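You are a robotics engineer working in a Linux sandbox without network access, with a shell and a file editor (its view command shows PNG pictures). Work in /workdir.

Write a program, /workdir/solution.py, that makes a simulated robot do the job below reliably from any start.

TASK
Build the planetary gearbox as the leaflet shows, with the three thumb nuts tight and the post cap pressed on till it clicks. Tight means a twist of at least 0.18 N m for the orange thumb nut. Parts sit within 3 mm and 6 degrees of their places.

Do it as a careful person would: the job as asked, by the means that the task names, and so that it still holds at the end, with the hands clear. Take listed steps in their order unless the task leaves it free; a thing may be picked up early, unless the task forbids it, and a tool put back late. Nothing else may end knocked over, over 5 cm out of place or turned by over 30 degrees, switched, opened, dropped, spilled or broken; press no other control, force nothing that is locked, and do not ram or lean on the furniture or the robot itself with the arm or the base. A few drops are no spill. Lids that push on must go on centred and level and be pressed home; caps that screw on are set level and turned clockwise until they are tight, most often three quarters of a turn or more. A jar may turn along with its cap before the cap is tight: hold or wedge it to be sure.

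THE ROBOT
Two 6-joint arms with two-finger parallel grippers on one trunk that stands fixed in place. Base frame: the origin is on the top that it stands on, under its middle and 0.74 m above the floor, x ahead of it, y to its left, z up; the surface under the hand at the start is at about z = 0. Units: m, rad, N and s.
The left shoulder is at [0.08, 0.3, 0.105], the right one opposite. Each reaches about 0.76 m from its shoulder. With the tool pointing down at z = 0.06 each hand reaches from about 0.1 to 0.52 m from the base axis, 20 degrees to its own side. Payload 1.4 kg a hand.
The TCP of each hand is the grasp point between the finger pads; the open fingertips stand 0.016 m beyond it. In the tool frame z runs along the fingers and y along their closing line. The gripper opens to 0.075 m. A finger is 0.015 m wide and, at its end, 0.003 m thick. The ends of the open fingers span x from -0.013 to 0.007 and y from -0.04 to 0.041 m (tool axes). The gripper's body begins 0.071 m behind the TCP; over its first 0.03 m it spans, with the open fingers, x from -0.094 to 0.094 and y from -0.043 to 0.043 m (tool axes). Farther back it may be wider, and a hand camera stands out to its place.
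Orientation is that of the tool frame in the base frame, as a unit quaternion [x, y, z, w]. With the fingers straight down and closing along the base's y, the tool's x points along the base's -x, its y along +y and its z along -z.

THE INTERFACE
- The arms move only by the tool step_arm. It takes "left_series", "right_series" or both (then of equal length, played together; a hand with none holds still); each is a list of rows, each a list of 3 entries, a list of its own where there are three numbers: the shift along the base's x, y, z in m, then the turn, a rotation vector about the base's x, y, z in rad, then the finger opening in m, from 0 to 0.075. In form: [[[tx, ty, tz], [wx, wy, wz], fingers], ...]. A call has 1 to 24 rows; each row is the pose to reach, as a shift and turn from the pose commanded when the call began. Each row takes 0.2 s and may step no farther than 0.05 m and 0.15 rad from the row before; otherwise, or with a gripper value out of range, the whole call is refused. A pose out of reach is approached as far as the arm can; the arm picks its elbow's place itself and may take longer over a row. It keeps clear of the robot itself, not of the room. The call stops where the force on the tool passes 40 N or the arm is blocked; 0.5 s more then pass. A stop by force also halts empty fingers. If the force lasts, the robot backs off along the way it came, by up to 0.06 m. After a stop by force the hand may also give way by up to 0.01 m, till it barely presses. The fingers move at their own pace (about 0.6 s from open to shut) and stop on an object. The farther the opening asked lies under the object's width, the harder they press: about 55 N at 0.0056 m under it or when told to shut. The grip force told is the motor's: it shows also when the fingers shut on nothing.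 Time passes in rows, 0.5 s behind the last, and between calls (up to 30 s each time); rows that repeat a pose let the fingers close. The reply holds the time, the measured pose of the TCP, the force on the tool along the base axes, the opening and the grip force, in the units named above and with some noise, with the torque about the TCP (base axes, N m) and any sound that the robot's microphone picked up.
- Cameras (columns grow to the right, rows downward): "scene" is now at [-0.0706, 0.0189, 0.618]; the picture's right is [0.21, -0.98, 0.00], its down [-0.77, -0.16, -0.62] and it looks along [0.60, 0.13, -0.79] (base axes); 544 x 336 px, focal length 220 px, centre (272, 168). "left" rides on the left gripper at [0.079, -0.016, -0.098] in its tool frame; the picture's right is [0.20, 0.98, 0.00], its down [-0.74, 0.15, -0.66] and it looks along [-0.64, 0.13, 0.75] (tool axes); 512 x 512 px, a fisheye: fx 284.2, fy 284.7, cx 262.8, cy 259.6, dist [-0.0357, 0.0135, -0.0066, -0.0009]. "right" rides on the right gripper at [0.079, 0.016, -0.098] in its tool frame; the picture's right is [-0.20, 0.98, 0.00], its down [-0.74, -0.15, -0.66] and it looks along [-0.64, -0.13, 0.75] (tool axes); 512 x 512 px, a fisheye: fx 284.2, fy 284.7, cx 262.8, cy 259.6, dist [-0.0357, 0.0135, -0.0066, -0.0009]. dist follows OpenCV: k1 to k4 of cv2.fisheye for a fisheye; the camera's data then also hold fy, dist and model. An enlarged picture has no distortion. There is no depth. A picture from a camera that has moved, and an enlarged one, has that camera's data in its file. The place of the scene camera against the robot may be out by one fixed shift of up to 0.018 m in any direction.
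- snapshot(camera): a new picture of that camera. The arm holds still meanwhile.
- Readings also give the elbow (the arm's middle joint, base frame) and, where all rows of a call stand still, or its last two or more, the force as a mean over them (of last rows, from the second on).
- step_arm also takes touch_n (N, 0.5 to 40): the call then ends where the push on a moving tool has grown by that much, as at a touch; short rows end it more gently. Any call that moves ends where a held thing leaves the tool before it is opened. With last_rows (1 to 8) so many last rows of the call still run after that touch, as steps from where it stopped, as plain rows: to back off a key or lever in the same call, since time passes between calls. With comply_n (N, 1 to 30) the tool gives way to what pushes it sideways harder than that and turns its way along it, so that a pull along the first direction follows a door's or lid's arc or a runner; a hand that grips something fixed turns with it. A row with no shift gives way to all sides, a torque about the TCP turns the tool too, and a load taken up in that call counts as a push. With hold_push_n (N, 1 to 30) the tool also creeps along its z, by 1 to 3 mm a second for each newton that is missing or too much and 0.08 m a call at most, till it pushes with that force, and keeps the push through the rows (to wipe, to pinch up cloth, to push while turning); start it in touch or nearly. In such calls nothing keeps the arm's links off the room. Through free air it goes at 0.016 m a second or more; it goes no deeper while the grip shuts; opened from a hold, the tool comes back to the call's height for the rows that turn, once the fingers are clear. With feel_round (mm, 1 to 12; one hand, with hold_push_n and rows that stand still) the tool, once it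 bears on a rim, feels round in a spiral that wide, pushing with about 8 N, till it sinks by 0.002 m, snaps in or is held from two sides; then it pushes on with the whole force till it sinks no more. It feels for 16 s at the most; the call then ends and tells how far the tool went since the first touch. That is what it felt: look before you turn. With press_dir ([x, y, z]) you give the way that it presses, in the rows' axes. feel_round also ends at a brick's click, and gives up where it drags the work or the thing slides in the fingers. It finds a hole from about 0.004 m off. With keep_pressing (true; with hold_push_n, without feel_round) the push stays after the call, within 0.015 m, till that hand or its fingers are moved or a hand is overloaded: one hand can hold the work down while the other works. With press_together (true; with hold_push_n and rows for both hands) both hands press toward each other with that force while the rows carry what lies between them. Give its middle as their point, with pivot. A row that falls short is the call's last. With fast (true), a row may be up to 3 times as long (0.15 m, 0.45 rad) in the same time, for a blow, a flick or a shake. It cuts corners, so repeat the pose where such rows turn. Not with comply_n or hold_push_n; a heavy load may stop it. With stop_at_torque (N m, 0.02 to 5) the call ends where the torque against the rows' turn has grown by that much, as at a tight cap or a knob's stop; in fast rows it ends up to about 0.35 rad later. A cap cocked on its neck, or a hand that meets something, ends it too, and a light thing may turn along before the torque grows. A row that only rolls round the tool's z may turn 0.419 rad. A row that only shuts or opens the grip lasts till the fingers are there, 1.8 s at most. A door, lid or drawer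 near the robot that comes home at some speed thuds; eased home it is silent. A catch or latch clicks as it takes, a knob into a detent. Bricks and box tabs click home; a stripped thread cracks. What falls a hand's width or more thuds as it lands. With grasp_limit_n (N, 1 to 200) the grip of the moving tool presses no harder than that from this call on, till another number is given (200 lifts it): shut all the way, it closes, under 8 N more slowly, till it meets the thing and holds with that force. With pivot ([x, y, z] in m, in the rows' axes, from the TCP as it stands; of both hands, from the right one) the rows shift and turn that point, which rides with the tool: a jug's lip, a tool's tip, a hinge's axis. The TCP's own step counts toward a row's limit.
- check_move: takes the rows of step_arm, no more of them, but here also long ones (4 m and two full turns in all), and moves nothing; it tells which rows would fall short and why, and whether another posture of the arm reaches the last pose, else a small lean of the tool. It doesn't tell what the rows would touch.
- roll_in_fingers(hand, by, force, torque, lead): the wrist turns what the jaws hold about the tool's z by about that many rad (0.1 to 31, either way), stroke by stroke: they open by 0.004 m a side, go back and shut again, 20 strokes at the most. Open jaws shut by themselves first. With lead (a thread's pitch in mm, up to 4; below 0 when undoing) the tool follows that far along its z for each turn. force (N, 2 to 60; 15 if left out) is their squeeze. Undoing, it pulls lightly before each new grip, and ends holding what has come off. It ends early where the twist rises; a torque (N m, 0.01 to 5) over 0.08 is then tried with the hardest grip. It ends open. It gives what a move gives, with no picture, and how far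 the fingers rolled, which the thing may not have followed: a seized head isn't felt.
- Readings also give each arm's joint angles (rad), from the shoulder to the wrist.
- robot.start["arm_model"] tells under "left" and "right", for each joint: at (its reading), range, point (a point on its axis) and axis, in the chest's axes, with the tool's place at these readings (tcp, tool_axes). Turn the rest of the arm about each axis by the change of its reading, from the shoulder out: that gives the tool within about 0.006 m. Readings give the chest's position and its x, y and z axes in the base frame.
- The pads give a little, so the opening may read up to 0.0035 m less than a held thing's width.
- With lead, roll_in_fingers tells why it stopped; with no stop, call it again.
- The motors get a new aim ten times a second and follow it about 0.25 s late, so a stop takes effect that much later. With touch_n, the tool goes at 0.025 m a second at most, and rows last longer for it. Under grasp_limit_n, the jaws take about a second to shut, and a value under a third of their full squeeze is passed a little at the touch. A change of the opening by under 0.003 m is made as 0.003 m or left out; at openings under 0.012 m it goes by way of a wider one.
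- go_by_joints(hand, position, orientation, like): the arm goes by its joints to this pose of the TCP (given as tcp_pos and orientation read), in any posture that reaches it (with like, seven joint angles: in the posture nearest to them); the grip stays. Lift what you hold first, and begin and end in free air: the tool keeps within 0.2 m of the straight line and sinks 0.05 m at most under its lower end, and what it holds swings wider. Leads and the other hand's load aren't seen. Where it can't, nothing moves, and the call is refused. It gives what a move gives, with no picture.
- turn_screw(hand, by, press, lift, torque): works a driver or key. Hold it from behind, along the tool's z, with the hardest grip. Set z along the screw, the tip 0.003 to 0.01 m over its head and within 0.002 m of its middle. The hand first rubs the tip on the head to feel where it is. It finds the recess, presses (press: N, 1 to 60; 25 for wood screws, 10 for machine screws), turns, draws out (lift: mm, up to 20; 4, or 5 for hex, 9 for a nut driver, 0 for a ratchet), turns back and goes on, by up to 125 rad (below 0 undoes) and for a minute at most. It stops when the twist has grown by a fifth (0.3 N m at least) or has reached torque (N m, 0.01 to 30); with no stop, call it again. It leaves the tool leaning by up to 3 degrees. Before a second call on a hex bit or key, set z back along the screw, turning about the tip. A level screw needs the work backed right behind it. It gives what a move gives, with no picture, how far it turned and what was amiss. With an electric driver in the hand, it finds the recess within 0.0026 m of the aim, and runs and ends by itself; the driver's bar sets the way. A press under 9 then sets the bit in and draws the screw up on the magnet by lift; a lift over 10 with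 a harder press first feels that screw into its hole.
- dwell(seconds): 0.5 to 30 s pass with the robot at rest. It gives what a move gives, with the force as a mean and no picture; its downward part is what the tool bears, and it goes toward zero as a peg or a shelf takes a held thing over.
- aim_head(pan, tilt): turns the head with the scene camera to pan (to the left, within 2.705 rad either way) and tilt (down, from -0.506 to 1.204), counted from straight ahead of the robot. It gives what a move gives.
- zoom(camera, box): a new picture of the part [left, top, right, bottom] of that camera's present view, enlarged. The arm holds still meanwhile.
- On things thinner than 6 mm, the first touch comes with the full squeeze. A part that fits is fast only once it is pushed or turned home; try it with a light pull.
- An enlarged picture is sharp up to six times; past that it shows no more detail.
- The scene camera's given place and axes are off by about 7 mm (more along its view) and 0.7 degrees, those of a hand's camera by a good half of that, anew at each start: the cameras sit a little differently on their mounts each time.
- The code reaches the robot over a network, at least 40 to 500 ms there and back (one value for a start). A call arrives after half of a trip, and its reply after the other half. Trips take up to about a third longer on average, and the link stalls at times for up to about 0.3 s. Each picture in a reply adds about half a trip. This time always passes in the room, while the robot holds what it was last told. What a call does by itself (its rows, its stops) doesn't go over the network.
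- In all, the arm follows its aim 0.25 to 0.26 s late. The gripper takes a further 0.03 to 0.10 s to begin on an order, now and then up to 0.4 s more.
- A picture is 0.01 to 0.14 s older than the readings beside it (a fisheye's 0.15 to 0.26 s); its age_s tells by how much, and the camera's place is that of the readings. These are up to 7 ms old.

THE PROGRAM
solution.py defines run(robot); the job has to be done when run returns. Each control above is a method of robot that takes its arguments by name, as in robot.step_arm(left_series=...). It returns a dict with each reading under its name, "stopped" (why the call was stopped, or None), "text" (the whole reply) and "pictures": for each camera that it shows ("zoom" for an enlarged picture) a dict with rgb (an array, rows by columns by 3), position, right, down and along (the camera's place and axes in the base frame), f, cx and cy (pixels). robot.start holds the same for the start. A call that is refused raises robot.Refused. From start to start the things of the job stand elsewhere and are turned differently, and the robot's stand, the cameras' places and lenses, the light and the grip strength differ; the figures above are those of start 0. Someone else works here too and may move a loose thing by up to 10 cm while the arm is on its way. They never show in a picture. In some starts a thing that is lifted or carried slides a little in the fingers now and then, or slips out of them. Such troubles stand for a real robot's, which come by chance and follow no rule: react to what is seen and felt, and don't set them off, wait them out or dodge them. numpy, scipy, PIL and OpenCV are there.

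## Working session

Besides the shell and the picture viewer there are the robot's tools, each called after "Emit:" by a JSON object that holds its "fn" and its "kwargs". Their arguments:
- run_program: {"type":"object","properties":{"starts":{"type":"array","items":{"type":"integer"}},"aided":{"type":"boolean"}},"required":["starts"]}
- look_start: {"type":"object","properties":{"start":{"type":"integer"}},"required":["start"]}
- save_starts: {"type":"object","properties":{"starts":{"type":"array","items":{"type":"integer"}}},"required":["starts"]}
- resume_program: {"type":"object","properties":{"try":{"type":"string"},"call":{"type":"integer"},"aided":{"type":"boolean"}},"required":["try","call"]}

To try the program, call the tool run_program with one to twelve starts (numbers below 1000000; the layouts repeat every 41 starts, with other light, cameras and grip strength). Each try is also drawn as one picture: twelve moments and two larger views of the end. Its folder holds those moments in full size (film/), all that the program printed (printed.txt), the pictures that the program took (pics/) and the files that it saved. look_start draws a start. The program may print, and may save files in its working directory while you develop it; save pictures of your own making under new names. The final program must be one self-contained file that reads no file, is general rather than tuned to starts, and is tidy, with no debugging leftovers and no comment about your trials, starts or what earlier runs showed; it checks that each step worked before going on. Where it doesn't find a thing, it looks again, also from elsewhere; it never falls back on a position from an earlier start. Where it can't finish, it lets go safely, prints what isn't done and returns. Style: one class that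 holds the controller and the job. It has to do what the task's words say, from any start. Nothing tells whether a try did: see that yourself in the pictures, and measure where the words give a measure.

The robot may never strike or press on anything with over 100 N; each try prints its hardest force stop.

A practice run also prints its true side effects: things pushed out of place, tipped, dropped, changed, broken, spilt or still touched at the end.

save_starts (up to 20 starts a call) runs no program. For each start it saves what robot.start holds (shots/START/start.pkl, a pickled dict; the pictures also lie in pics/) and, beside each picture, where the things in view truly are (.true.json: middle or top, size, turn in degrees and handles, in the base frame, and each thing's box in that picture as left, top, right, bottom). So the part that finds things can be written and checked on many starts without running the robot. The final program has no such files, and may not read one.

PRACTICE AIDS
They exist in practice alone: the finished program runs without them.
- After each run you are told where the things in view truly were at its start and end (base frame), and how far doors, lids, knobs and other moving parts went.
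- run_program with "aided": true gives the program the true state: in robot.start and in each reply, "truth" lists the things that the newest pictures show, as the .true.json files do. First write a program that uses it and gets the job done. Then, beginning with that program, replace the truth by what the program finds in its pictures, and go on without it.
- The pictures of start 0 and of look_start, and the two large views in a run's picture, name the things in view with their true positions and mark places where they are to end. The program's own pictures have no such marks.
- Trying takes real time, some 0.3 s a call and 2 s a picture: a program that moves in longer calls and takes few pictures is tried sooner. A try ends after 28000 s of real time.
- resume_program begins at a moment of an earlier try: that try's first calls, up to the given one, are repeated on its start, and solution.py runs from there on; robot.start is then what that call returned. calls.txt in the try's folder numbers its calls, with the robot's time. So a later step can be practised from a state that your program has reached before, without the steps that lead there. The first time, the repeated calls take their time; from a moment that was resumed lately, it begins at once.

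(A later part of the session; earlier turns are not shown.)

```bash
cd /workdir; cat src/a_math.py src/b_shape.py src/c_parts.py src/d_fit.py src/e_arm.py
```

```text
import time
from contextlib import suppress
from types import SimpleNamespace

import cv2
import numpy as np
from scipy.optimize import least_squares
from scipy.spatial.transform import Rotation

MM = 0.001
UP = np.array([0.0, 0.0, 1.0])


# ---------------------------------------------------------------- poses and cameras

def turn(vector):
    """Rotation matrix of a rotation vector."""
    return cv2.Rodrigues(np.asarray(vector, float).reshape(3, 1))[0]


def turn_vector(matrix):
    return Rotation.from_matrix(matrix[:3, :3]).as_rotvec()


def pose(position=(0, 0, 0), rotation=None):
    result = np.eye(4)
    result[:3, 3] = position
    if rotation is not None:
        result[:3, :3] = rotation
    return result


def upright(x, y, z=0.0, yaw=0.0):
    return pose((x, y, z), turn((0, 0, yaw)))


def inverse(frame):
    return pose(-frame[:3, :3].T @ frame[:3, 3], frame[:3, :3].T)


def apply(frame, points):
    return np.asarray(points) @ frame[:3, :3].T + frame[:3, 3]


def nudged(frame, step):
    """The frame shifted by step[:3] and turned about its own origin by step[3:], in outer axes."""
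    return pose(frame[:3, 3] + step[:3], turn(step[3:]) @ frame[:3, :3])


def difference(goal, frame):
    """The step that nudges frame onto goal."""
    return np.r_[goal[:3, 3] - frame[:3, 3], turn_vector(goal[:3, :3] @ frame[:3, :3].T)]


def yaw_of(frame):
    return np.arctan2(frame[1, 0] - frame[0, 1], frame[0, 0] + frame[1, 1])


def tilt_of(frame):
    return np.arccos(np.clip(frame[2, 2], -1, 1))


def wrapped(angle, period=2 * np.pi):
    return (angle + period / 2) % period - period / 2


def unit(vectors):
    return vectors / (np.linalg.norm(vectors, axis=-1, keepdims=True) + 1e-12)


def camera_pose(picture):
    axes = np.array([picture['right'], picture['down'], picture['along']]).T
    return pose(picture['position'], Rotation.from_matrix(axes).as_matrix())


def project(picture, points):
    """Array coordinates (column, row) of points that are given in the camera's frame."""
    flat, depth = points[..., :2], points[..., 2:]
    centre = np.array([picture['cx'], picture['cy']]) - 0.5
    if picture.get('model') != 'fisheye':
        return picture['f'] * flat / np.maximum(depth, 1e-3) + centre
    radius = np.linalg.norm(flat, axis=-1, keepdims=True) + 1e-12
    angle = np.arctan2(radius, depth)
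    bent = angle * np.polyval([*picture['dist'][::-1], 1], angle ** 2)
    return flat / radius * bent * [picture['f'], picture['fy']] + centre


def rays(picture, pixels):
    """Unit rays in the camera's frame through array coordinates."""
    flat = np.asarray(pixels, float) + 0.5 - [picture['cx'], picture['cy']]
    flat = flat / [picture['f'], picture.get('fy', picture['f'])]
    if picture.get('model') != 'fisheye':
        return unit(np.concatenate([flat, np.ones_like(flat[..., :1])], -1))
    bent = angle = np.linalg.norm(flat, axis=-1, keepdims=True) + 1e-12
    for _ in range(6):
        angle = bent / np.polyval([*picture['dist'][::-1], 1], angle ** 2)
    return np.concatenate([flat / bent * np.sin(angle), np.cos(angle)], -1)


def sample(image, pixels):
    """Bilinear samples of an image at an array of (column, row) pairs."""
    grid = pixels.astype(np.float32).reshape(-1, 2)
    count = len(grid)
    grid = np.concatenate([grid, np.zeros((-count % 256 or 256, 2), np.float32)]).reshape(-1, 256, 2)
    values = cv2.remap(image, grid, None, cv2.INTER_LINEAR, borderMode=cv2.BORDER_REPLICATE)
    return values.reshape(-1, *image.shape[2:])[:count].reshape(*pixels.shape[:-1], *image.shape[2:])


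# ---------------------------------------------------------------- solids
# A loft is a stack of closed outlines (levels by corners by x, y, z), from the bottom up, in mm.

def polar(radius, angle):
    return np.stack(np.broadcast_arrays(radius * np.cos(angle), radius * np.sin(angle)), -1)


def stacked(levels):
    return np.array([np.c_[outline, np.full(len(outline), z)] for outline, z in levels])


def prism(outline, bottom, top):
    return stacked([(outline, bottom), (outline, top)])


def turned(profile, at=(0, 0), sides=48):
    """A round loft from (radius, height) pairs."""
    angles = np.arange(sides) * 2 * np.pi / sides
    return stacked([(polar(radius, angles) + at, z) for radius, z in profile])


def toothed(count, flank, phase=0.0):
    """Outline of a wheel whose teeth have the flank [(radius, half width), ...], from the inside out."""
    radii, halves = np.array(flank, float).T
    angles = np.arcsin(halves / radii)
    one = np.r_[-angles, angles[::-1]] + phase
    return np.concatenate([polar(np.r_[radii, radii[::-1]], one + k * 2 * np.pi / count) for k in range(count)])


def spoked(count, hub, half, end, length, phase=0.0):
    """Outline of a hub with flat spokes that end in discs."""
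    root, neck = np.arcsin(half / hub), np.pi - np.arcsin(min(half / end, 1))
    if end <= half:
        neck = np.pi / 2
    spoke = np.concatenate([polar(end, np.linspace(-neck, neck, 21)) + (length, 0),
                            polar(hub, np.linspace(root, 2 * np.pi / count - root, 3 + 36 // count))])
    return np.concatenate([spoke @ turn((0, 0, phase + k * 2 * np.pi / count))[:2, :2].T for k in range(count)])


def boxed(left, right, near, far, corner=0.0):
    """Outline of a rectangle, with rounded corners if a radius is given."""
    middles = [(right - corner, far - corner), (left + corner, far - corner),
               (left + corner, near + corner), (right - corner, near + corner)]
    steps = np.linspace(0, 1, 7 if corner else 1)
    return np.concatenate([polar(corner, (k + steps) * np.pi / 2) + middle for k, middle in enumerate(middles)])


def loft_edges(loft, sign):
    """Ends and the two face normals of all edges of a loft; sign is -1 for a hole."""
    onward = np.roll(loft, -1, axis=1)
    sides = sign * unit(np.cross(onward[1:] - loft[:-1], loft[1:] - onward[:-1]))
    cap = np.broadcast_to(UP, (1, *loft.shape[1:]))
    faces = np.concatenate([-cap, sides, cap])
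    level = (loft, onward, faces[:-1], faces[1:])
    rising = (loft[:-1], loft[1:], sides, np.roll(sides, 1, axis=1))
    return [np.concatenate([a.reshape(-1, 3), b.reshape(-1, 3)]) for a, b in zip(level, rising)]


def make_model(solids, holes=(), spacing=0.7, cell=0.5):
    """Edge samples (for fitting), voxels (for sight lines) and skin points (for clearance), in m."""
    lofts = [(loft, 1) for loft in solids] + [(loft, -1) for loft in holes]
    start, end, first, second = map(np.concatenate, zip(*[loft_edges(*item) for item in lofts]))
    length = np.linalg.norm(end - start, axis=1)
    marks = np.arange(spacing / 2, length.sum(), spacing)
    edge = np.searchsorted(np.cumsum(length), marks)
    share = (1 - (np.cumsum(length)[edge] - marks) / length[edge])[:, None]
    points = start[edge] * (1 - share) + end[edge] * share
    low = points.min(0) - 2 * cell
    size = np.ceil((points.max(0) - low) / cell).astype(int) + 3
    voxels = np.zeros(size[::-1], np.uint8)
    for loft, sign in lofts:
        heights = loft[:, 0, 2]
        for layer in range(size[2]):
            z = low[2] + layer * cell
            if heights[0] - (sign < 0) * cell <= z <= heights[-1] + (sign < 0) * cell:
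                k = np.clip(np.searchsorted(heights, z), 1, len(heights) - 1)
                part = np.clip((z - heights[k - 1]) / (heights[k] - heights[k - 1] + 1e-9), 0, 1)
                outline = loft[k - 1, :, :2] * (1 - part) + loft[k, :, :2] * part
                corners = np.round((outline - low[:2]) / cell * 16).astype(np.int32)
                cv2.fillPoly(voxels[layer], [corners], int(sign > 0), shift=4)
    core = np.array([cv2.erode(layer, np.ones((3, 3), np.uint8)) for layer in voxels]) > 0
    inner = core & np.roll(core, 1, 0) & np.roll(core, -1, 0)
    skin = np.argwhere((voxels > 0) & ~inner)[:, ::-1] * cell + low
    return SimpleNamespace(
        points=points * MM, along=unit(end - start)[edge], first=first[edge], second=second[edge],
        crease=np.sum(first * second, 1)[edge] < 0.88, voxels=core, low=low * MM, cell=cell * MM,
        high=(low + (size - 1) * cell) * MM, skin=thinned(skin * MM, 0.7 * MM), edge=edge, share=share)


def thinned(points, spacing):
    """One point of each cube of that size."""
    cubes = np.floor((points - points.min(0)) / spacing).astype(np.int64)
    return points[np.unique(cubes @ [1, 1 << 20, 1 << 40], return_index=True)[1]]


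def filled(model, points):
    """Whether points in the model's frame lie in its material."""
    index = np.rint((points - model.low) / model.cell).astype(int)
    index = np.clip(index, 0, np.array(model.voxels.shape[::-1]) - 1)
    return model.voxels[index[..., 2], index[..., 1], index[..., 0]]


def hidden_by(model, points, eye):
    """Whether the model blocks the lines from points to the eye, all in the model's frame."""
    way = unit(eye - points)
    bounds = (np.stack([model.low, model.high])[:, None] - points) / np.where(np.abs(way) < 1e-9, 1e-9, way)
    enter = np.maximum(bounds.min(0).max(1), 1.2 * MM)
    leave = np.minimum(bounds.max(0).min(1), np.linalg.norm(eye - points, axis=1))
    hidden = np.zeros(len(points), bool)
    stride = 2 * model.cell
    while True:
        todo = np.flatnonzero((enter < leave) & ~hidden)
        if not len(todo):
            return hidden
        steps = enter[todo, None] + stride * np.arange(16)
        hidden[todo] = filled(model, points[todo, None] + way[todo, None] * steps[..., None]).any(1)
        enter[todo] += 16 * stride



# ---------------------------------------------------------------- the parts of the kit (mm, standing upright)

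THIRDS = np.radians([90, 210, 330])
STUDS, PINS = polar(62.2, THIRDS), polar(30.1, THIRDS + np.pi)
POST_TOP, STUD_TOP, PIN_TOP = 89.0, 78.0, 30.7


def rod(radius, bottom, top, chamfer=0.0, at=(0, 0)):
    tip = [(radius, top - chamfer), (radius - chamfer, top)] if chamfer else [(radius, top)]
    return turned([(radius, bottom), *tip], at, 24 if radius < 6 else 48 if radius < 20 else 96)


def gear(flank, bevelled, phase=0.0):
    middle, end = toothed(12, flank, phase), toothed(12, bevelled, phase)
    return stacked([(end, 0), (middle, 1.6), (middle, 12.4), (end, 14)])


def part_shapes():
    """The solids and the holes of each kind of part."""
    gaps = toothed(36, [(43.5, 2.9), (45.2, 2.35), (48.0, 1.25)])
    wide_gaps = toothed(36, [(43.7, 3.15), (45.2, 2.9), (48.0, 1.8)])
    lobes = [toothed(14, [(12.15 - less, 2.3), (12.55 - less, 1.7), (12.9 - less, 0.6)]) for less in (0, 0.6)]
    return {
        'base': ([prism(boxed(-70.2, 70.2, -58.2, 76.2, 7.5), 0, 10), rod(4.8, 10, POST_TOP, 1.6),
                  *[rod(2.75, 10, STUD_TOP, 0.85, at) for at in STUDS]], []),
        'bearing': ([turned([(14.4, 0), (15, 0.6), (15, 8.4), (14.4, 9), (12.3, 9), (12.29, 8.7), (8.06, 8.7),
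                             (8.05, 9)])], [rod(5.1, 0, 9)]),
        'carrier': ([prism(spoked(3, 14, 8, 8, 30.1, -np.pi / 2), 0, 7.5),
                     *[rod(4, 7.5, PIN_TOP, 1.6, at) for at in PINS]], [rod(5.2, 0, 7.5)]),
        'ring': ([rod(56.2, 17.3, 30.7, 0.6), *[rod(8.45, 0, 48, 0.6, at) for at in STUDS]],
                 [stacked([(gaps, 17.3), (gaps, 29.3), (wide_gaps, 30.7)]),
                  *[rod(3.35, 0, 48, 0, at) for at in STUDS]]),
        'planet': ([gear([(12.35, 1.86), (14.5, 1.98), (16.97, 0.74)], [(11.85, 0.92), (14.5, 0.48), (15.75, 0.21)]),
                    rod(9, 14, 27, 0.63)], [turned([(4.3, 0), (4.3, 26.4), (4.9, 27)])]),
        'sun': ([gear([(12, 1.57), (13.9, 2.06), (16.85, 0.73)], [(11.5, 0.8), (13.9, 0.5), (15.7, 0.2)], np.pi / 12),
                 rod(11.5, 14, 41, 0.7), prism(boxed(-8, 8, -8, 8), 41, 50)], [rod(5.1, 0, 50)]),
        'cover': ([prism(spoked(3, 21, 8, 9.5, 62.2, np.pi / 2), 0, 8)],
                  [rod(12.25, 0, 8), *[rod(3.45, 0, 8, 0, at) for at in STUDS]]),
        'nut': ([rod(6, 0, 5.5), stacked([(lobes[0], 5.5), (lobes[0], 15.2), (lobes[1], 15.8)]), rod(4.35, 15.79, 15.81)],
                [rod(3.3, 0, 15.81)]),
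        'crank': ([prism(spoked(1, 15.5, 7, 7.5, 35), 0, 10), rod(7.5, 10, 36, 2, (35, 0))],
                  [prism(boxed(-8.45, 8.45, -8.45, 8.45), 0, 10)]),
        'cap': ([turned([(9.6, 0), (10, 0.4), (10, 9.2), (9.5, 10.15), (10, 11.1), (10, 13.5), (8.5, 15)])], []),
    }


# ---------------------------------------------------------------- the gripper (mm, tool frame)

def finger_shape(grown=0.0):
    """The finger on the side of +y, its pad at y = 0."""
    sections = [(-71, -94, 4, 25), (-57, -94, 4, 25), (-45, -61, 3.3, 21), (-28, -41.5, 2.4, 14),
                (-14, -29.5, 1.6, 8.3), (0, -18, 0.9, 5.7), (15.5 + grown, -4.5, 0, 3)]
    return stacked([(boxed(back - grown, 7 + grown, inner - grown, outer + grown), z)
                    for z, back, inner, outer in sections])


def hull_points(model, fine, coarse):
    return np.concatenate([thinned(model.points, fine), thinned(model.skin, coarse)])


def make_gripper():
    """Points on a finger and on the rest of the hand, and both fingers a little enlarged, as they block the view."""
    finger = make_model([finger_shape()], cell=1.0)
    body = make_model([prism(boxed(-94, 8, -44, 44), -92, -63), prism(boxed(-15, 80, -24, 24), -128, -114),
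                       prism(boxed(73, 107, -33, 33), -131, -96)], cell=2.0)
    grown = finger_shape(2.0)
    return SimpleNamespace(
        finger=hull_points(finger, 2.5 * MM, 6 * MM), body=hull_points(body, 7 * MM, 9 * MM),
        blockers=[make_model([loft], cell=1.0) for loft in (grown, grown[:, ::-1] * [1, -1, 1])])


def hand_points(gripper, opening):
    finger = gripper.finger + (0, opening / 2, 0)
    return np.concatenate([finger, finger * [1, -1, 1], gripper.body])

# ---------------------------------------------------------------- fitting a model to pictures
# A view is a picture with the pose of its camera; a body is a model with a pose.

def make_view(picture, frame):
    shades = np.sqrt(picture['rgb'].astype(np.float32) + 8)
    red, green, blue = cv2.split(shades)
    tones = cv2.merge([(red + green + blue) / 3, 1.3 * (red - green), 1.3 * ((red + green) / 2 - blue)])
    return SimpleNamespace(picture=picture, frame=frame, tones=tones, size=np.array(tones.shape[1::-1]), blurs={})


def blurred(view, sigma):
    if sigma not in view.blurs:
        view.blurs[sigma] = cv2.GaussianBlur(view.tones, (0, 0), sigma)
    return view.blurs[sigma]


def pixels_of(view, points):
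    return project(view.picture, apply(inverse(view.frame), points))


def in_view(view, points, margin=4):
    local = apply(inverse(view.frame), points)
    pixels = project(view.picture, local)
    return (local[..., 2] > 0.02) & np.all((pixels > margin) & (pixels < view.size - margin), -1)


def unhidden(view, points, bodies):
    free = np.ones(len(points), bool)
    for model, frame in bodies:
        back = inverse(frame)
        free[free] = ~hidden_by(model, apply(back, points[free]), apply(back, view.frame[:3, 3]))
    return free


def visible_edges(view, model, frame, others=(), most=900):
    """Indices of the model's edge samples that show in the view, and which of them lie on its outline."""
    sight = apply(inverse(frame), view.frame[:3, 3]) - model.points
    first, second = np.sum(model.first * sight, 1) > 0, np.sum(model.second * sight, 1) > 0
    index = np.flatnonzero((first != second) | (model.crease & first))
    index = index[in_view(view, apply(frame, model.points[index]))]
    index = index[np.linspace(0, len(index) - 1, min(len(index), 2 * most)).astype(int)]
    lifted = model.points[index] + 0.3 * MM * unit(model.first[index] + model.second[index])
    index = index[unhidden(view, apply(frame, lifted), [(model, frame), *others])]
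    index = index[np.linspace(0, len(index) - 1, min(len(index), most)).astype(int)]
    return index, first[index] != second[index]


def edge_lines(view, model, frame, index):
    """Points, pixels and unit normals in the picture of some edge samples."""
    points = apply(frame, model.points[index])
    pixels = pixels_of(view, points)
    along = unit(pixels_of(view, points + 0.1 * MM * model.along[index] @ frame[:3, :3].T) - pixels)
    return points, pixels, along[:, ::-1] * [1, -1]


def find_edges(view, pixels, normals, reach):
    """For each line, the offset along its normal to the likeliest edge within reach pixels, and its weight."""
    stride = max(1.0, reach / 6)
    image = blurred(view, round(0.8 * stride, 1))
    offsets = np.arange(-8, 9) * stride * 0.75
    across = pixels[:, None] + normals[:, None] * offsets[:, None]
    aside = normals[:, None, ::-1] * [1, -1] * 1.5 * stride
    profile = sum(sample(image, across + k * aside) for k in (-1, 0, 1)) / 3
    slope = np.linalg.norm(profile[:, 2:] - profile[:, :-2], axis=2)
    before, middle, after = slope[:, :-2], slope[:, 1:-1], slope[:, 2:]
    shift = 0.5 * (after - before) / np.maximum(2 * middle - before - after, 1e-6)
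    where = offsets[2:-2] + np.clip(shift, -0.5, 0.5) * stride * 0.75
    strength = ((middle >= before) & (middle > after)) * middle ** 2 / (middle ** 2 + 0.35 ** 2)
    best = np.argmax(strength * np.exp(-2 * (where / reach) ** 2), 1)
    rows = np.arange(len(pixels))
    return where[rows, best], strength[rows, best]


def slide(view, model, frames, others, reach, axes=np.eye(3)[:2]):
    """Try some poses at all shifts along two axes. Returns the pose that has the most edges on the picture's edges."""
    steps = np.arange(-reach, reach + 1e-6, max(0.6 * MM, reach / 20))
    shifts = np.stack(np.meshgrid(steps, steps), -1).reshape(-1, 2) @ axes
    middle = apply(frames[0], model.points.mean(0))
    moves = pixels_of(view, middle + shifts) - pixels_of(view, middle)
    sigma = round(float(np.clip(0.45 * np.linalg.norm(moves[1] - moves[0]), 1, 4)), 1)
    x, y = (cv2.Sobel(blurred(view, sigma), -1, *order) * sigma / 4 for order in ((1, 0), (0, 1)))
    xx, xy, yy = (x * x).sum(2), (x * y).sum(2), (y * y).sum(2)
    field = cv2.merge([xx - yy, 2 * xy]) / (xx + yy + 0.3 ** 2)[..., None]
    best = (-np.inf, frames[0])
    for frame in frames:
        index, _ = visible_edges(view, model, frame, others, 260)
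        if len(index) >= 10:
            _, pixels, normals = edge_lines(view, model, frame, index)
            doubled = polar(1, 2 * np.arctan2(normals[:, 1], normals[:, 0]))
            scores = np.einsum('spk,pk->s', sample(field, pixels + moves[:, None]), doubled) / (len(index) + 20)
            best = max(best, (scores.max(), pose(shifts[np.argmax(scores)]) @ frame), key=lambda option: option[0])
    return best


def fit_pose(views, model, frame, doubt, others=(), reaches=(12, 8, 5, 3, 2, 2), prior=None):
    """Refine a pose by the edges in the views. doubt holds the six deviations of the prior pose.

    Returns the pose and the share of the model's edges that the pictures confirm."""
    prior = frame if prior is None else prior
    firmness = 1 / np.maximum(np.asarray(doubt, float), 1e-6) ** 2
    confirmed = 0.0
    for stage, reach in enumerate(reaches):
        if stage % 2 == 0:
            chosen = [visible_edges(view, model, frame, others) for view in views]
        for _ in range(2):
            matrix, vector = np.diag(firmness), firmness * difference(prior, frame)
            hits = []
            for view, (index, outline) in zip(views, chosen):
                if len(index) < 10:
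                    continue
                points, pixels, normals = edge_lines(view, model, frame, index)
                offset, strength = find_edges(view, pixels, normals, reach)
                slopes = np.stack([np.sum((pixels_of(view, points + 1e-5 * axis) - pixels) * normals, 1) / 1e-5
                                   for axis in np.eye(3)], 1)
                jacobian = np.c_[slopes, np.cross(points - frame[:3, 3], slopes)]
                weight = strength * np.where(outline, 1, 0.6) / (1 + (offset / (0.35 * reach)) ** 2) ** 2
                weight = weight * 0.4 / reach ** 2
                matrix = matrix + jacobian.T @ (jacobian * weight[:, None])
                vector = vector + jacobian.T @ (weight * offset)
                hits.append(strength * (np.abs(offset) < 1.5))
            frame = nudged(frame, np.linalg.solve(matrix, vector))
            confirmed = np.concatenate(hits).mean() if hits else 0.0
    return frame, confirmed


# ---------------------------------------------------------------- arm kinematics
# Joint angles: turn of the foot, shoulder, elbow, wrist pitch, wrist side, roll; alike for both arms.

OPEN = 0.075
JOINT_PLAY = np.array([0.0018, 0.0035, 0.003, 0.0065, 0.007, 0.008])
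JOINT_WEIGHT = np.array([1.0, 1.5, 1.5, 1.0, 1.0, 0.6])
PARKED = np.array([0.0, -0.7, 1.7, 1.3, 0.0, 0.0])


def read_pose(reply, side):
    return pose(reply[side + '_tcp_pos'], Rotation.from_quat(reply[side + '_orientation']).as_matrix())


def arm_geometry(start, side):
    """Link lengths and joint limits from the robot's own model of an arm."""
    model, real = start['arm_model'][side], [0, 1, 3, 4, 5, 6]
    points = np.array(model['point'])[real] + start['chest position']
    axes, at = unit(np.array(model['axis'])[real]), np.array(model['at'])[real]
    tool = np.array(model['tool_axes'])
    tcp = np.array(model['tcp']) + start['chest position']
    signs = np.sign([axes[0, 2], 1, 1, 1, axes[4] @ tool[0], axes[5] @ tool[2]])
    wrist = points[4] + axes[4] * ((points[5] - points[4]) @ axes[4])
    upper, fore = points[2] - points[1], points[3] - points[2]
    bend = np.arccos(unit(upper) @ unit(fore)) - at[2]
    limits = (np.array(model['range'])[real] - [[0], [0], [-bend], [bend], [np.pi / 2], [0]]) * signs[:, None]
    return SimpleNamespace(
        foot=np.r_[points[0, :2], points[1, 2]], shoulder=np.linalg.norm((points[1] - points[0])[:2]),
        upper=np.linalg.norm(upper), fore=np.linalg.norm(fore), wrist=np.linalg.norm(wrist - points[3]),
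        hand=tool @ (tcp - wrist), low=limits.min(1), high=limits.max(1),
        camera=inverse(read_pose(start, side)) @ camera_pose(start['pictures'][side]))


def link_frames(arm, angles):
    """Frames at the shoulder, the elbow, the wrist's pitch joint, the wrist's centre and the TCP."""
    frame = pose(arm.foot, turn((0, 0, angles[0]))) @ pose((arm.shoulder, 0, 0), turn((0, angles[1], 0)))
    frames = [frame]
    for shift, rotation in (((0, 0, arm.upper), turn((0, angles[2], 0))), ((0, 0, arm.fore), turn((0, angles[3], 0))),
                            ((0, 0, arm.wrist), turn((angles[4], 0, 0)) @ turn((0, 0, angles[5]))), (arm.hand, None)):
        frames.append(frames[-1] @ pose(shift, rotation))
    return frames


def forward(arm, angles):
    return link_frames(arm, angles)[-1]


def backward(arm, tool):
    """Joint angles for a pose of the TCP, or None where the links are too short."""
    wrist = tool[:3, 3] - tool[:3, :3] @ arm.hand - arm.foot
    heading = np.arctan2(wrist[1], wrist[0])
    local = turn((0, 0, -heading)) @ tool[:3, :3]
    pitch = np.arctan2(local[0, 2], local[2, 2]) % (2 * np.pi)
    out = np.hypot(wrist[0], wrist[1]) - arm.shoulder - arm.wrist * np.sin(pitch)
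    rise = wrist[2] - arm.wrist * np.cos(pitch)
    cosine = (out ** 2 + rise ** 2 - arm.upper ** 2 - arm.fore ** 2) / (2 * arm.upper * arm.fore)
    if abs(cosine) > 1:
        return None
    elbow = np.arccos(cosine)
    shoulder = np.arctan2(out, rise) - np.arctan2(arm.fore * np.sin(elbow), arm.upper + arm.fore * cosine)
    return np.array([heading, shoulder, elbow, pitch - shoulder - elbow,
                     -np.arcsin(local[1, 2]), np.arctan2(local[1, 0], local[1, 1])])


def jacobian(shape, angles, point):
    """How a point that rides with the tool shifts and turns with each joint."""
    frames = [true_tool(shape, angles + 1e-5 * joint) @ pose(point) for joint in np.eye(7, 6)]
    return np.array([difference(frame, frames[6]) / 1e-5 for frame in frames[:6]]).T


def hand_pose(position, yaw, tilt):
    """The fingers point down, tilted away from the camera's side toward the heading yaw."""
    return pose(position, turn((0, 0, yaw)) @ turn((0, np.pi - tilt, 0)))


def zoom_box(picture, point, half):
    """The box of a hand camera's picture whose enlargement shows that much round a point of the camera's frame."""
    depth = max(point[2], 0.3 * np.linalg.norm(point))
    centre, half = point[:2] / depth, min(half * np.linalg.norm(point) / depth ** 2, 0.8)
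    size, wanted = np.array(picture['rgb'].shape[1::-1]), np.r_[centre - half, centre + half]
    box = np.tile(project(picture, np.r_[centre, 1.0]), 2) + [-20, -20, 20, 20]
    for _ in range(30):
        corners = rays(picture, box[[[0, 1], [2, 1], [0, 3], [2, 3]]] - 0.5)
        corners = corners[:, :2] / np.maximum(corners[:, 2:], 0.1)
        box += (wanted - np.r_[corners.min(0), corners.max(0)]) * picture['f'] * 0.6 / (1 + 1.5 * np.max(wanted ** 2))
        box = np.clip(box, [0, 0, 20, 20], np.r_[size - 20, size])
        box[2:] = np.maximum(box[2:], box[:2] + 20)
    return [round(float(edge), 1) for edge in box]
```

```bash
cd /workdir; cat src/g_room.py src/i_kinds.py src/p_class.py src/q_travel.py
```

```text
# ---------------------------------------------------------------- clearance

def table_spots(near, far, right, left):
    return np.stack(np.meshgrid(np.arange(near, far, 0.035), np.arange(right, left, 0.035), 0), -1).reshape(-1, 3)


def relief(bodies, centre, half, cell):
    """For each millimetre of height, the level distance to anything that high, round a centre."""
    low, count = np.asarray(centre[:2]) - half, int(2 * half / cell)
    heights = np.zeros((count, count), np.uint8)
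    for model, frame in bodies:
        points = apply(frame, model.skin)
        index = np.floor((points[:, :2] - low) / cell).astype(int)
        inside = np.all((index >= 0) & (index < count), 1)
        np.maximum.at(heights, tuple(index[inside].T), np.clip(np.rint(points[inside, 2] / MM), 0, 250).astype(np.uint8))
    heights = cv2.morphologyEx(heights, cv2.MORPH_CLOSE, np.ones((2, 2), np.uint8), borderValue=0)
    levels = np.unique(heights)
    layers = [cv2.distanceTransform(np.uint8(heights <= level), cv2.DIST_L2, 5) for level in levels]
    return SimpleNamespace(low=low, cell=cell, layers=(np.minimum(layers, 0.05 / cell) - 0.5) * cell,
                           layer_at=np.searchsorted(levels, np.arange(256), 'right') - 1)


def room_in(land, points):
    """The least level distance from some points to the things that reach as high as they are."""
    index = np.clip(((points[:, :2] - land.low) / land.cell).astype(int), 0, land.layers.shape[1] - 1)
    layer = land.layer_at[np.clip(points[:, 2] / MM, 0, 255).astype(int)]
    return float(land.layers[layer, index[:, 0], index[:, 1]].min())


HAND_BALLS = np.array([[-44, 0, -115, 34], [-44, 0, -165, 38], [-68, 30, -72, 34], [-68, -30, -72, 34],
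                       [-18, 32, -68, 32], [-18, -32, -68, 32], [-15, 0, -25, 36], [0, 0, 0, 20], [35, 0, -120, 22],
                       [90, 16, -113, 22], [90, -16, -113, 22]]) * MM


def arm_balls(shape, angles):
    """Rows of x, y, z and radius that hold the foot and the upper arm, the forearm, and the hand of an arm."""
    shoulder, elbow, pitch, _, tool = shape.stand @ np.array(link_frames(shape, angles * shape.gain + shape.offset))
    column = [[*shape.foot[:2], z, 0.048] for z in (0.03, 0.07, 0.11)]
    upper = np.linspace([*shoulder[:3, 3], 0.036], [*elbow[:3, 3], 0.046], 7)
    fore = np.linspace([*apply(elbow, (-0.045, 0, 0)), 0.048], [*pitch[:3, 3], 0.042], 7)
    motor = [[*apply(pitch, (out, 0, shape.wrist)), 0.04] for out in (-0.065, 0)]
    return np.r_[column, upper], fore, np.r_[motor, np.c_[apply(tool, HAND_BALLS[:, :3]), HAND_BALLS[:, 3]]]


def ball_gap(some, others):
    return np.min(np.linalg.norm(some[:, None, :3] - others[:, :3], axis=2) - some[:, None, 3] - others[:, 3])


def with_wrist_at(shape, angles, out, height):
    """A posture like the given one, with the wrist at that distance from the foot and that height, or None."""
    for pitch in np.arange(min(angles[1:4].sum(), np.pi), 2.0, -0.08):
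        rotation = turn((0, pitch, 0))
        lifted = backward(shape, pose(np.r_[shape.foot[:2] + (out, 0), height] + rotation @ shape.hand, rotation))
        if lifted is not None and joint_room(shape, lifted) > 0.05:
            return np.r_[angles[0], lifted[1:4], angles[4:]]
    return None


def along_path(corners):
    """A function from 0 to 1 that runs through some postures."""
    corners = np.array(corners)
    marks = np.r_[0, np.cumsum(np.linalg.norm(np.diff(corners, axis=0) * JOINT_WEIGHT, axis=1) + 1e-6)]
    return lambda share: np.array([np.interp(share * marks[-1], marks, column) for column in corners.T])


# ---------------------------------------------------------------- the kinds of parts and the leaflet's steps

FULL = 2 * np.pi
AROUND, BOTH_WAYS = np.arange(24) * FULL / 24, (0, np.pi)
TILTS = (0.15, 0.0, 0.3, 0.45, 0.6)
# Name, place on the base, height of the seat and height at which the part meets its pin; in mm.
STEPS = [('bearing', (0, 0), 10, POST_TOP), ('carrier', (0, 0), 19, POST_TOP), ('ring', (0, 0), 10, STUD_TOP),
         *[('planet', pin, 26.5, 19 + PIN_TOP) for pin in PINS], ('sun', (0, 0), 26.5, POST_TOP),
         ('cover', (0, 0), 58, STUD_TOP), *[('nut', stud, 66, STUD_TOP) for stud in STUDS],
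         ('crank', (0, 0), 67.5, POST_TOP), ('cap', (0, 0), 76.5, POST_TOP)]


def grip_places():
    """For each kind: the spot between the pads, the hand's heading, the width, the fingertips' height and a cost."""
    def round_grips(width, floor):
        return [((0, 0), yaw, width, floor, 0) for yaw in AROUND]

    def across_arms(radius, phase, cost):
        return [(polar(radius, arm), arm + way, 16, 1.3, cost) for arm in THIRDS + phase for way in BOTH_WAYS]

    return {
        'base': [], 'bearing': round_grips(30, 1.5), 'planet': round_grips(18, 15.5), 'sun': round_grips(23, 29),
        'nut': round_grips(25.5, 5.5), 'cap': round_grips(20, 3), 'cover': across_arms(32, 0, 0),
        'carrier': [(polar(-12, arm), arm + np.pi / 2 + way, 52, 1.3, 0) for arm in THIRDS for way in BOTH_WAYS]
        + across_arms(20, np.pi, 0.8),
        'ring': [(polar(49.85, at), at + np.pi / 2 + way, 12.7, 18, 0) for at in np.radians(np.arange(5, 360, 10))
                 if abs(wrapped(at - THIRDS[0], FULL / 3)) > 0.4 for way in BOTH_WAYS],
        'crank': [((0, 0), yaw + way, 31, 1.5, 0.3 * abs(yaw)) for yaw in np.linspace(-0.6, 0.6, 7) for way in BOTH_WAYS]}


def make_grip(spot, yaw, width, floor, cost, tilt):
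    """A grip, with the tool's pose in the part's frame."""
    rotation, pinch = hand_pose((0, 0, 0), yaw, tilt)[:3, :3], np.array([0.5 + 5 * tilt, 0, 12])
    height = floor + 3.5 * np.cos(tilt) + (7 - pinch[0]) * np.sin(tilt)
    return SimpleNamespace(tool=pose((np.r_[spot, height] - rotation @ pinch) * MM, rotation), width=width * MM,
                           cost=cost + 1.5 * abs(tilt - TILTS[0]))


def make_kinds():
    """What is known of each kind of part. Its outline repeats after one turn, and its details after another."""
    plain, third = ['plain', 'dark'], FULL / 3
    looks = {'base': (plain, 20, FULL / 4, FULL), 'bearing': (['red', *plain], 1, 0, 0),
             'carrier': (['yellow', 'plain'], 3, third, third), 'ring': (['blue'], 3, third, third),
             'planet': (plain, 7, 0, FULL / 12), 'sun': (['red'], 8, 0, FULL / 4), 'cover': (plain, 4, third, third),
             'nut': (['orange'], 4, 0, 0), 'crank': (['green'], 3, FULL, FULL), 'cap': (['dark'], 7, 0, 0)}
    trials = {name: [upright(0, 0, 0, yaw) for yaw in np.linspace(-0.08, 0.08, 9)] for name in ('carrier', 'ring', 'cover', 'crank')}
    trials['base'] = [upright(0, 9 * MM, 0, yaw + less) @ upright(0, -9 * MM)
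                      for yaw in AROUND[::6] for less in np.linspace(-0.06, 0.06, 7)]
    for name, count in (('planet', 6), ('sun', 18), ('nut', 5)):
        trials[name] = [upright(0, 0, 0, np.radians(5 * step)) for step in range(count)]
    kinds, places = {}, grip_places()
    for name, shape in part_shapes().items():
        colours, thinnest, outline_period, period = looks[name]
        model = make_model(*shape)
        kinds[name] = SimpleNamespace(
            name=name, model=model, colours=colours, thinnest=thinnest * MM, outline_period=outline_period,
            period=period, trials=trials.get(name, [np.eye(4)]), dots=thinned(model.skin, 1.4 * MM),
            area=model.voxels.any(0).sum() * model.cell ** 2, height=model.points[:, 2].max(),
            radius=np.linalg.norm(model.points[:, :2], axis=1).max(),
            grips=[make_grip(*place, tilt) for place in places[name] for tilt in TILTS])
    return kinds


def copies(kind, frame):
    """The poses in which a part looks just as it does in this one."""
    yaws = np.arange(0, FULL - 0.01, kind.period) if kind.period else AROUND
    return [frame @ upright(0, 0, 0, yaw) for yaw in yaws]


def copy_like(kind, frame, other):
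    """The copy of a pose that is turned most like another pose."""
    yaw = yaw_of(inverse(frame) @ other)
    return frame @ upright(0, 0, 0, yaw - wrapped(yaw, kind.period) if kind.period else yaw)


def raised(frame, height):
    return pose(height * UP) @ frame


def apart(frame, other):
    return np.linalg.norm(frame[:3, 3] - other[:3, 3])


PICK_SLACK, RELEASE_SLACK, PICK_LIFT, CLEAR_HEIGHT, RELAY_STRAIN = 0.012, 0.005, 0.06, 0.108, 2.0


class Setback(Exception):
    """A move or a step did not go as planned."""


class GearboxBuilder:
    """Measures the arms and the parts, then puts the gearbox together in the leaflet's order."""

    def __init__(self, robot):
        self.robot = robot
        self.arms = {}
        for side in ('left', 'right'):
            nominal = arm_geometry(robot.start, side)
            angles = backward(nominal, read_pose(robot.start, side))
            self.arms[side] = SimpleNamespace(
                side=side, nominal=nominal, shape=corrected(nominal, np.zeros(len(ERROR_DOUBT))), angles=angles,
                aim=angles.copy(), goal=None, ways=np.zeros(6), opening=OPEN, width=OPEN, held=None, tint=None,
                balls=None, blank=robot.start['pictures'][side])
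        self.gripper, self.kinds = make_gripper(), make_kinds()
        self.plate = make_model([prism(boxed(-40, 40, -105, 105), 0, 12)], cell=2.0, spacing=5)
        self.flange = make_model([rod(60, 0, 30)], cell=2.0, spacing=5)
        self.other_kit = make_model([prism(boxed(-340, 0, -200, -80), 0, 36), prism(boxed(-340, 0, -400, -200), 0, 100)],
                                    cell=2.0, spacing=20)
        self.random = np.random.default_rng(1)
        self.mat = self.base = self.grid_shift = self.lost_at = None
        self.loose, self.mounted, self.spoilt = [], [], []

    # ------------------------------------------------------------ moving an arm

    def ask(self, name, **arguments):
        reply = getattr(self.robot, name)(**arguments)
        for side, arm in self.arms.items():
            if side + '_tcp_pos' in reply:
                angles = backward(arm.nominal, read_pose(reply, side))
                arm.angles = arm.angles if angles is None else angles
                arm.width = reply[side + '_width']
        return reply

    def tool(self, arm):
        return true_tool(arm.shape, arm.angles)

    def posture(self, arm, tool):
        angles = angles_for(arm.shape, tool, 0.0)
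        if angles is None:
            raise Setback('a pose is out of reach')
        return angles

    def command(self, arm, aims, may_stop=False, **options):
        """Play a series of commanded joint angles. Returns the last reply."""
        for first in range(0, len(aims), 24):
            begin = forward(arm.nominal, arm.aim)
            steps = [difference(forward(arm.nominal, aim), begin).tolist() for aim in aims[first:first + 24]]
            rows = [[step[:3], step[3:], float(arm.opening)] for step in steps]
            reply = self.ask('step_arm', **{arm.side + '_series': rows}, **options)
            arm.aim = aims[first:first + 24][-1]
            halted = reply['stopped'] or ('as far as the arm can' in reply['text'] and 'a pose was out of reach')
            if halted:
                arm.aim, arm.goal = arm.angles.copy(), self.tool(arm)
            if arm.held is not None and (arm.width < 0.004 or 'left the tool' in str(halted)):
                name, self.lost_at, arm.held = arm.held.kind.name, apply(self.tool(arm), arm.held.in_hand[:3, 3]), None
                raise Setback('the %s slipped out of the fingers' % name)
            if halted and not may_stop:
                raise Setback('%s arm: %s' % (arm.side, halted))
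            if halted:
                break
        return reply

    def follow(self, arm, path, **options):
        """Run the joints through a series of readings, leading each by its friction."""
        lead, anchor, aims = arm.aim - arm.angles, arm.angles, []
        for angles, onward in zip(path, [*path[1:], path[-1]]):
            way = np.sign(onward - anchor) * (np.abs(onward - anchor) > 0.0004)
            lead = np.where(way == 0, lead, way * np.clip(way * lead, JOINT_PLAY, 1.5 * JOINT_PLAY))
            anchor = np.where(way == 0, anchor, onward)
            aims.append(angles + lead)
        arm.goal, arm.ways = true_tool(arm.shape, path[-1]), np.sign(lead)
        return self.command(arm, aims, **options)

    def paced(self, arm, posture_at, pace=1.0):
        """Readings along a path, a function of 0 to 1, spaced as rows that start and end gently."""
        shares = np.linspace(0, 1, 41)
        tools = [forward(arm.nominal, posture_at(share)) for share in shares]
        steps = np.array([difference(*pair) for pair in zip(tools[1:], tools)])
        lengths = np.maximum(np.linalg.norm(steps[:, :3], axis=1) / 0.04, np.linalg.norm(steps[:, 3:], axis=1) / 0.115)
        covered = np.r_[0, np.cumsum(lengths / pace + 1e-6)]
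        count = int(np.ceil(covered[-1])) + 2
        speeds = np.minimum(np.minimum(np.arange(count) + 1, count - np.arange(count)), 3.0)
        marks = np.r_[0, np.cumsum(speeds)] / speeds.sum() * covered[-1]
        return [posture_at(share) for share in np.interp(marks, covered, shares)]

    def swing(self, arm, *corners):
        """Move the joints evenly from posture to posture."""
        return self.follow(arm, self.paced(arm, along_path([arm.angles, *corners])))

    def glide(self, arm, goal, pace=0.25, **options):
        """Move the tool along a straight line."""
        begin = self.tool(arm)
        step = difference(goal, begin)
        return self.follow(arm, self.paced(arm, lambda share: self.posture(arm, nudged(begin, share * step)), pace), **options)

    def creep(self, arm, goal, gains=(1, 1, 1), **options):
        """One short step that also makes up for the last step's miss, which is measured at the held part."""
        point = np.zeros(3) if arm.held is None else arm.held.in_hand[:3, 3]
        miss = np.clip((apply(arm.goal, point) - apply(self.tool(arm), point)) * gains, -1.5 * MM, 1.5 * MM)
        step = self.posture(arm, goal) - self.posture(arm, arm.goal)
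        step[:3] += np.linalg.solve(jacobian(arm.shape, arm.angles, point)[:3, :3], miss)
        ways = np.where((np.abs(step) > 0.0006) & (np.arange(6) < 3), np.sign(step), arm.ways)
        begin = arm.aim + (ways - arm.ways) * 0.4 * JOINT_PLAY
        arm.goal, arm.ways = goal, ways
        rows = max(2, int(np.abs(step).max() / 0.012) + 1)
        return self.command(arm, [begin + step * (row + 1) / rows for row in range(rows)], **options)

    def set_fingers(self, arm, opening):
        if opening != arm.opening:
            arm.opening = opening
            self.command(arm, [arm.aim])

    def view(self, arm, centre=None, half=0.05):
        """A picture of a hand's camera; with a centre, enlarged to show that much on each side of it."""
        if centre is None:
            picture = self.ask('snapshot', camera=arm.side)['pictures'][arm.side]
        else:
            local = apply(inverse(self.tool(arm) @ arm.shape.camera), centre)
            picture = self.ask('zoom', camera=arm.side, box=zoom_box(arm.blank, local, half))['pictures']['zoom']
        arm.angles = backward(arm.nominal, camera_pose(picture) @ inverse(arm.nominal.camera))
        return make_view(picture, self.tool(arm) @ arm.shape.camera)

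    def rest(self):
        """Wait until the pictures show the arm standing still."""
        self.ask('dwell', seconds=0.5)

    # ------------------------------------------------------------ keeping clear

    def other_arm(self, arm):
        return self.arms['left' if arm.side == 'right' else 'right']

    def bodies(self, without=None):
        """Models and poses of the known things on the table."""
        parts = [self.base, *self.mounted, *self.loose]
        return [(part.kind.model, part.pose) for part in parts if part is not None and part is not without]

    def room_gap(self, arm, angles, load=None):
        """How far an arm in a posture is from the leaflet, the wall, the head's pole, the other arm and itself."""
        upper, fore, hand = arm_balls(arm.shape, angles)
        if load is not None:
            hand = np.r_[hand, load]
        moving = np.r_[upper[-3:], fore, hand]
        x, y, z, radius = moving.T
        leaflet = (self.mat.far - x) * 0.94 + z * 0.34 - 0.7 * radius
        wall = self.mat.left + 0.105 - y - radius
        pole = np.hypot(x, y) - radius - 0.025
        gaps = [leaflet.min(), wall.min(), pole.min(), ball_gap(hand, upper)]
        other = self.other_arm(arm)
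        if other.balls is None or np.abs(other.balls[0] - other.angles).max() > 0.01:
            other.balls = other.angles, np.concatenate(arm_balls(other.shape, other.angles))
        return min(*gaps, ball_gap(moving, other.balls[1]))

    def travel(self, arm, goal):
        """Go to a posture by a way that keeps clear of everything."""
        if np.abs(self.other_arm(arm).angles - PARKED).max() > 0.1 and goal is not PARKED:
            self.travel(self.other_arm(arm), PARKED)
        points, load = hand_points(self.gripper, arm.width)[::3], None
        if arm.held is not None:
            load = thinned(apply(arm.held.in_hand, arm.held.kind.model.skin), 6 * MM)
            points, load = np.r_[points, load], thinned(load, 25 * MM)
        land = relief(self.bodies() + self.fixtures(), (0.25, 0.15), 0.7, 4 * MM)

        def gap(angles):
            tool = true_tool(arm.shape, angles)
            lowered = apply(tool, points) - 0.012 * UP
            balls = None if load is None else np.c_[apply(tool, load), np.full(len(load), 0.01)]
            return min(room_in(land, lowered), lowered[:, 2].min() + 0.01, self.room_gap(arm, angles, balls))

        needed = min(0.02, gap(arm.angles) - 0.002, gap(goal) - 0.002)
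        best = (-np.inf, [])
        for way in self.ways(arm, goal):
            posture_at = along_path([arm.angles, *way, goal])
            least = min(gap(posture_at(share)) for share in np.linspace(0.02, 0.98, 40))
            best = max(best, (least, way), key=lambda option: option[0])
            if least >= needed:
                break
        if best[0] < needed - 0.02:
            raise Setback('there is no free way for the %s arm' % arm.side)
        self.swing(arm, *best[1], goal)

    def ways(self, arm, goal):
        """Lists of postures to go through, the shorter detours first."""
        yield []
        ends = [arm.angles, goal]
        wrists = [link_frames(arm.shape, angles)[3][:3, 3] - np.r_[arm.shape.foot[:2], 0] for angles in ends]
        for height, nearest, farthest in ((0.3, 0, 1), (0.33, 0.2, 0.33), (0.38, 0.2, 0.26), (0.42, 0.12, 0.16)):
            lifted = [with_wrist_at(arm.shape, angles, np.clip(np.hypot(*wrist[:2]), nearest, farthest), max(wrist[2], height))
                      for angles, wrist in zip(ends, wrists)]
            if all(angles is not None for angles in lifted):
                yield from (lifted[:1], lifted[1:], [(lifted[0] + lifted[1]) / 2], lifted)

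    def fixtures(self):
        """The plates under the arms and the pole, and the room that the other kit takes, as bodies."""
        plates = [(self.plate, upright(*arm.shape.foot[:2])) for arm in self.arms.values()]
        return plates + [(self.flange, np.eye(4)), (self.other_kit, upright(self.mat.far, self.mat.right))]

    # ------------------------------------------------------------ measuring the mat and the arms

    def find_mat(self):
        """Fold the arms away, turn the head to the mat and take its edges, on the safe side."""
        for arm in self.arms.values():
            wrist = link_frames(arm.shape, arm.angles)[3][:3, 3]
            lifted = with_wrist_at(arm.shape, arm.angles, np.hypot(*(wrist - arm.shape.foot)[:2]) - 0.08, wrist[2] + 0.04)
            self.swing(arm, *([] if lifted is None else [lifted]), np.r_[arm.angles[0], PARKED[1:]], PARKED)
        for pan, tilt in ((0.4, 1.05), (0.1, 0.95), (0.7, 1.0)):
            self.ask('aim_head', pan=pan, tilt=tilt)
            picture = self.ask('snapshot', camera='scene')['pictures']['scene']
            tint = mat_tint(picture, camera_pose(picture))
            self.mat = None if tint is None else mat_edges([make_view(picture, camera_pose(picture))], tint)
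            if self.mat is not None:
                self.mat.far, self.mat.left = self.mat.far - 0.03, self.mat.left - 0.02
                return
        raise Setback('the cutting mat is not to be seen')

    def lookouts(self, arm, spots, farthest, count=1500):
        """Free postures high over the table, and for each which of the spots its camera shows well."""
        postures, shown = [], []
        for _ in range(count):
            heading, out = self.random.uniform(-1.9, 1.9), self.random.uniform(0.19, 0.47)
            position = np.r_[arm.shape.foot[:2] + polar(out, heading), self.random.uniform(0.155, 0.2)]
            tool = hand_pose(position, heading + self.random.uniform(-1.8, 1.8), self.random.uniform(-0.1, 0.5))
            tool = nudged(tool, np.r_[0, 0, 0, self.random.normal(0, 0.1, 3)])
            angles = angles_for(arm.shape, tool, 0.08)
            if angles is None or position[1] < self.mat.right - 0.03:
                continue
            seen = in_clear_view(apply(inverse(tool @ arm.shape.camera), spots), farthest)
            if seen.any() and self.room_gap(arm, angles) > 0.03:
                postures.append(angles)
                shown.append(seen)
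        return np.reshape(postures, (-1, 6)), np.reshape(shown, (-1, len(spots)))

    def measuring_postures(self, arm, count):
        """A tour of unlike postures from which the hand's camera sees the mat well."""
        mat = self.mat
        postures, shown = self.lookouts(arm, table_spots(mat.near + 0.03, mat.far, mat.right + 0.03, mat.left), 0.4, 2000)
        postures, chosen = postures[shown.sum(1) >= 20], [USUAL_ANGLES]
        for _ in range(min(count, len(postures))):
            novelty = np.linalg.norm((postures[:, None] - chosen) * (1.5, 1, 1, 1, 1.5, 0.6), axis=2).min(1)
            chosen.append(postures[np.argmax(novelty)])
        tour, chosen = [arm.angles], chosen[1:]
        while chosen:
            tour.append(chosen.pop(np.argmin(np.linalg.norm((np.array(chosen) - tour[-1]) * JOINT_WEIGHT, axis=1))))
        return tour[1:]

    def calibrate(self, arm):
        """Learn from pictures of the grid how an arm and its camera truly stand."""
        span, errors, taken = (self.mat.right + 0.03, self.mat.left + 0.07), np.zeros(len(ERROR_DOUBT)), []
        for _ in range(3):
            for angles in self.measuring_postures(arm, 12):
                with suppress(Setback):
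                    self.travel(arm, angles)
                    self.rest()
                    taken.append(SimpleNamespace(picture=self.view(arm).picture, angles=arm.angles, seen=None))
            for askew in (True, False):
                for shot in taken:
                    if shot.seen is None:
                        shape = corrected(arm.nominal, errors)
                        shot.seen = camera_by_grid(shot.picture, true_tool(shape, shot.angles) @ shape.camera, span, askew)
                pairs = [(shot.angles, shot.seen) for shot in taken if shot.seen is not None]
                if pairs:
                    errors, miss = fit_errors(arm.nominal, pairs, errors)
            if len(pairs) >= 9 and miss < 1.2:
                break
        else:
            raise Setback('the %s arm could not be measured against the mat' % arm.side)
        if self.grid_shift is None:
            self.grid_shift = errors[12:14].copy()
        errors[12:14] = wrapped(errors[12:14] - self.grid_shift, GRID_PITCH * GRID_BOLD)
        arm.shape = corrected(arm.nominal, errors)
        views = [make_view(shot.picture, true_tool(arm.shape, shot.angles) @ arm.shape.camera) for shot in taken]
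        arm.tint = np.median([tint for tint in (mat_tint(view.picture, view.frame) for view in views) if tint is not None], 0)
        if arm.side == 'left':
            self.mat = mat_edges(views, arm.tint) or self.mat
```

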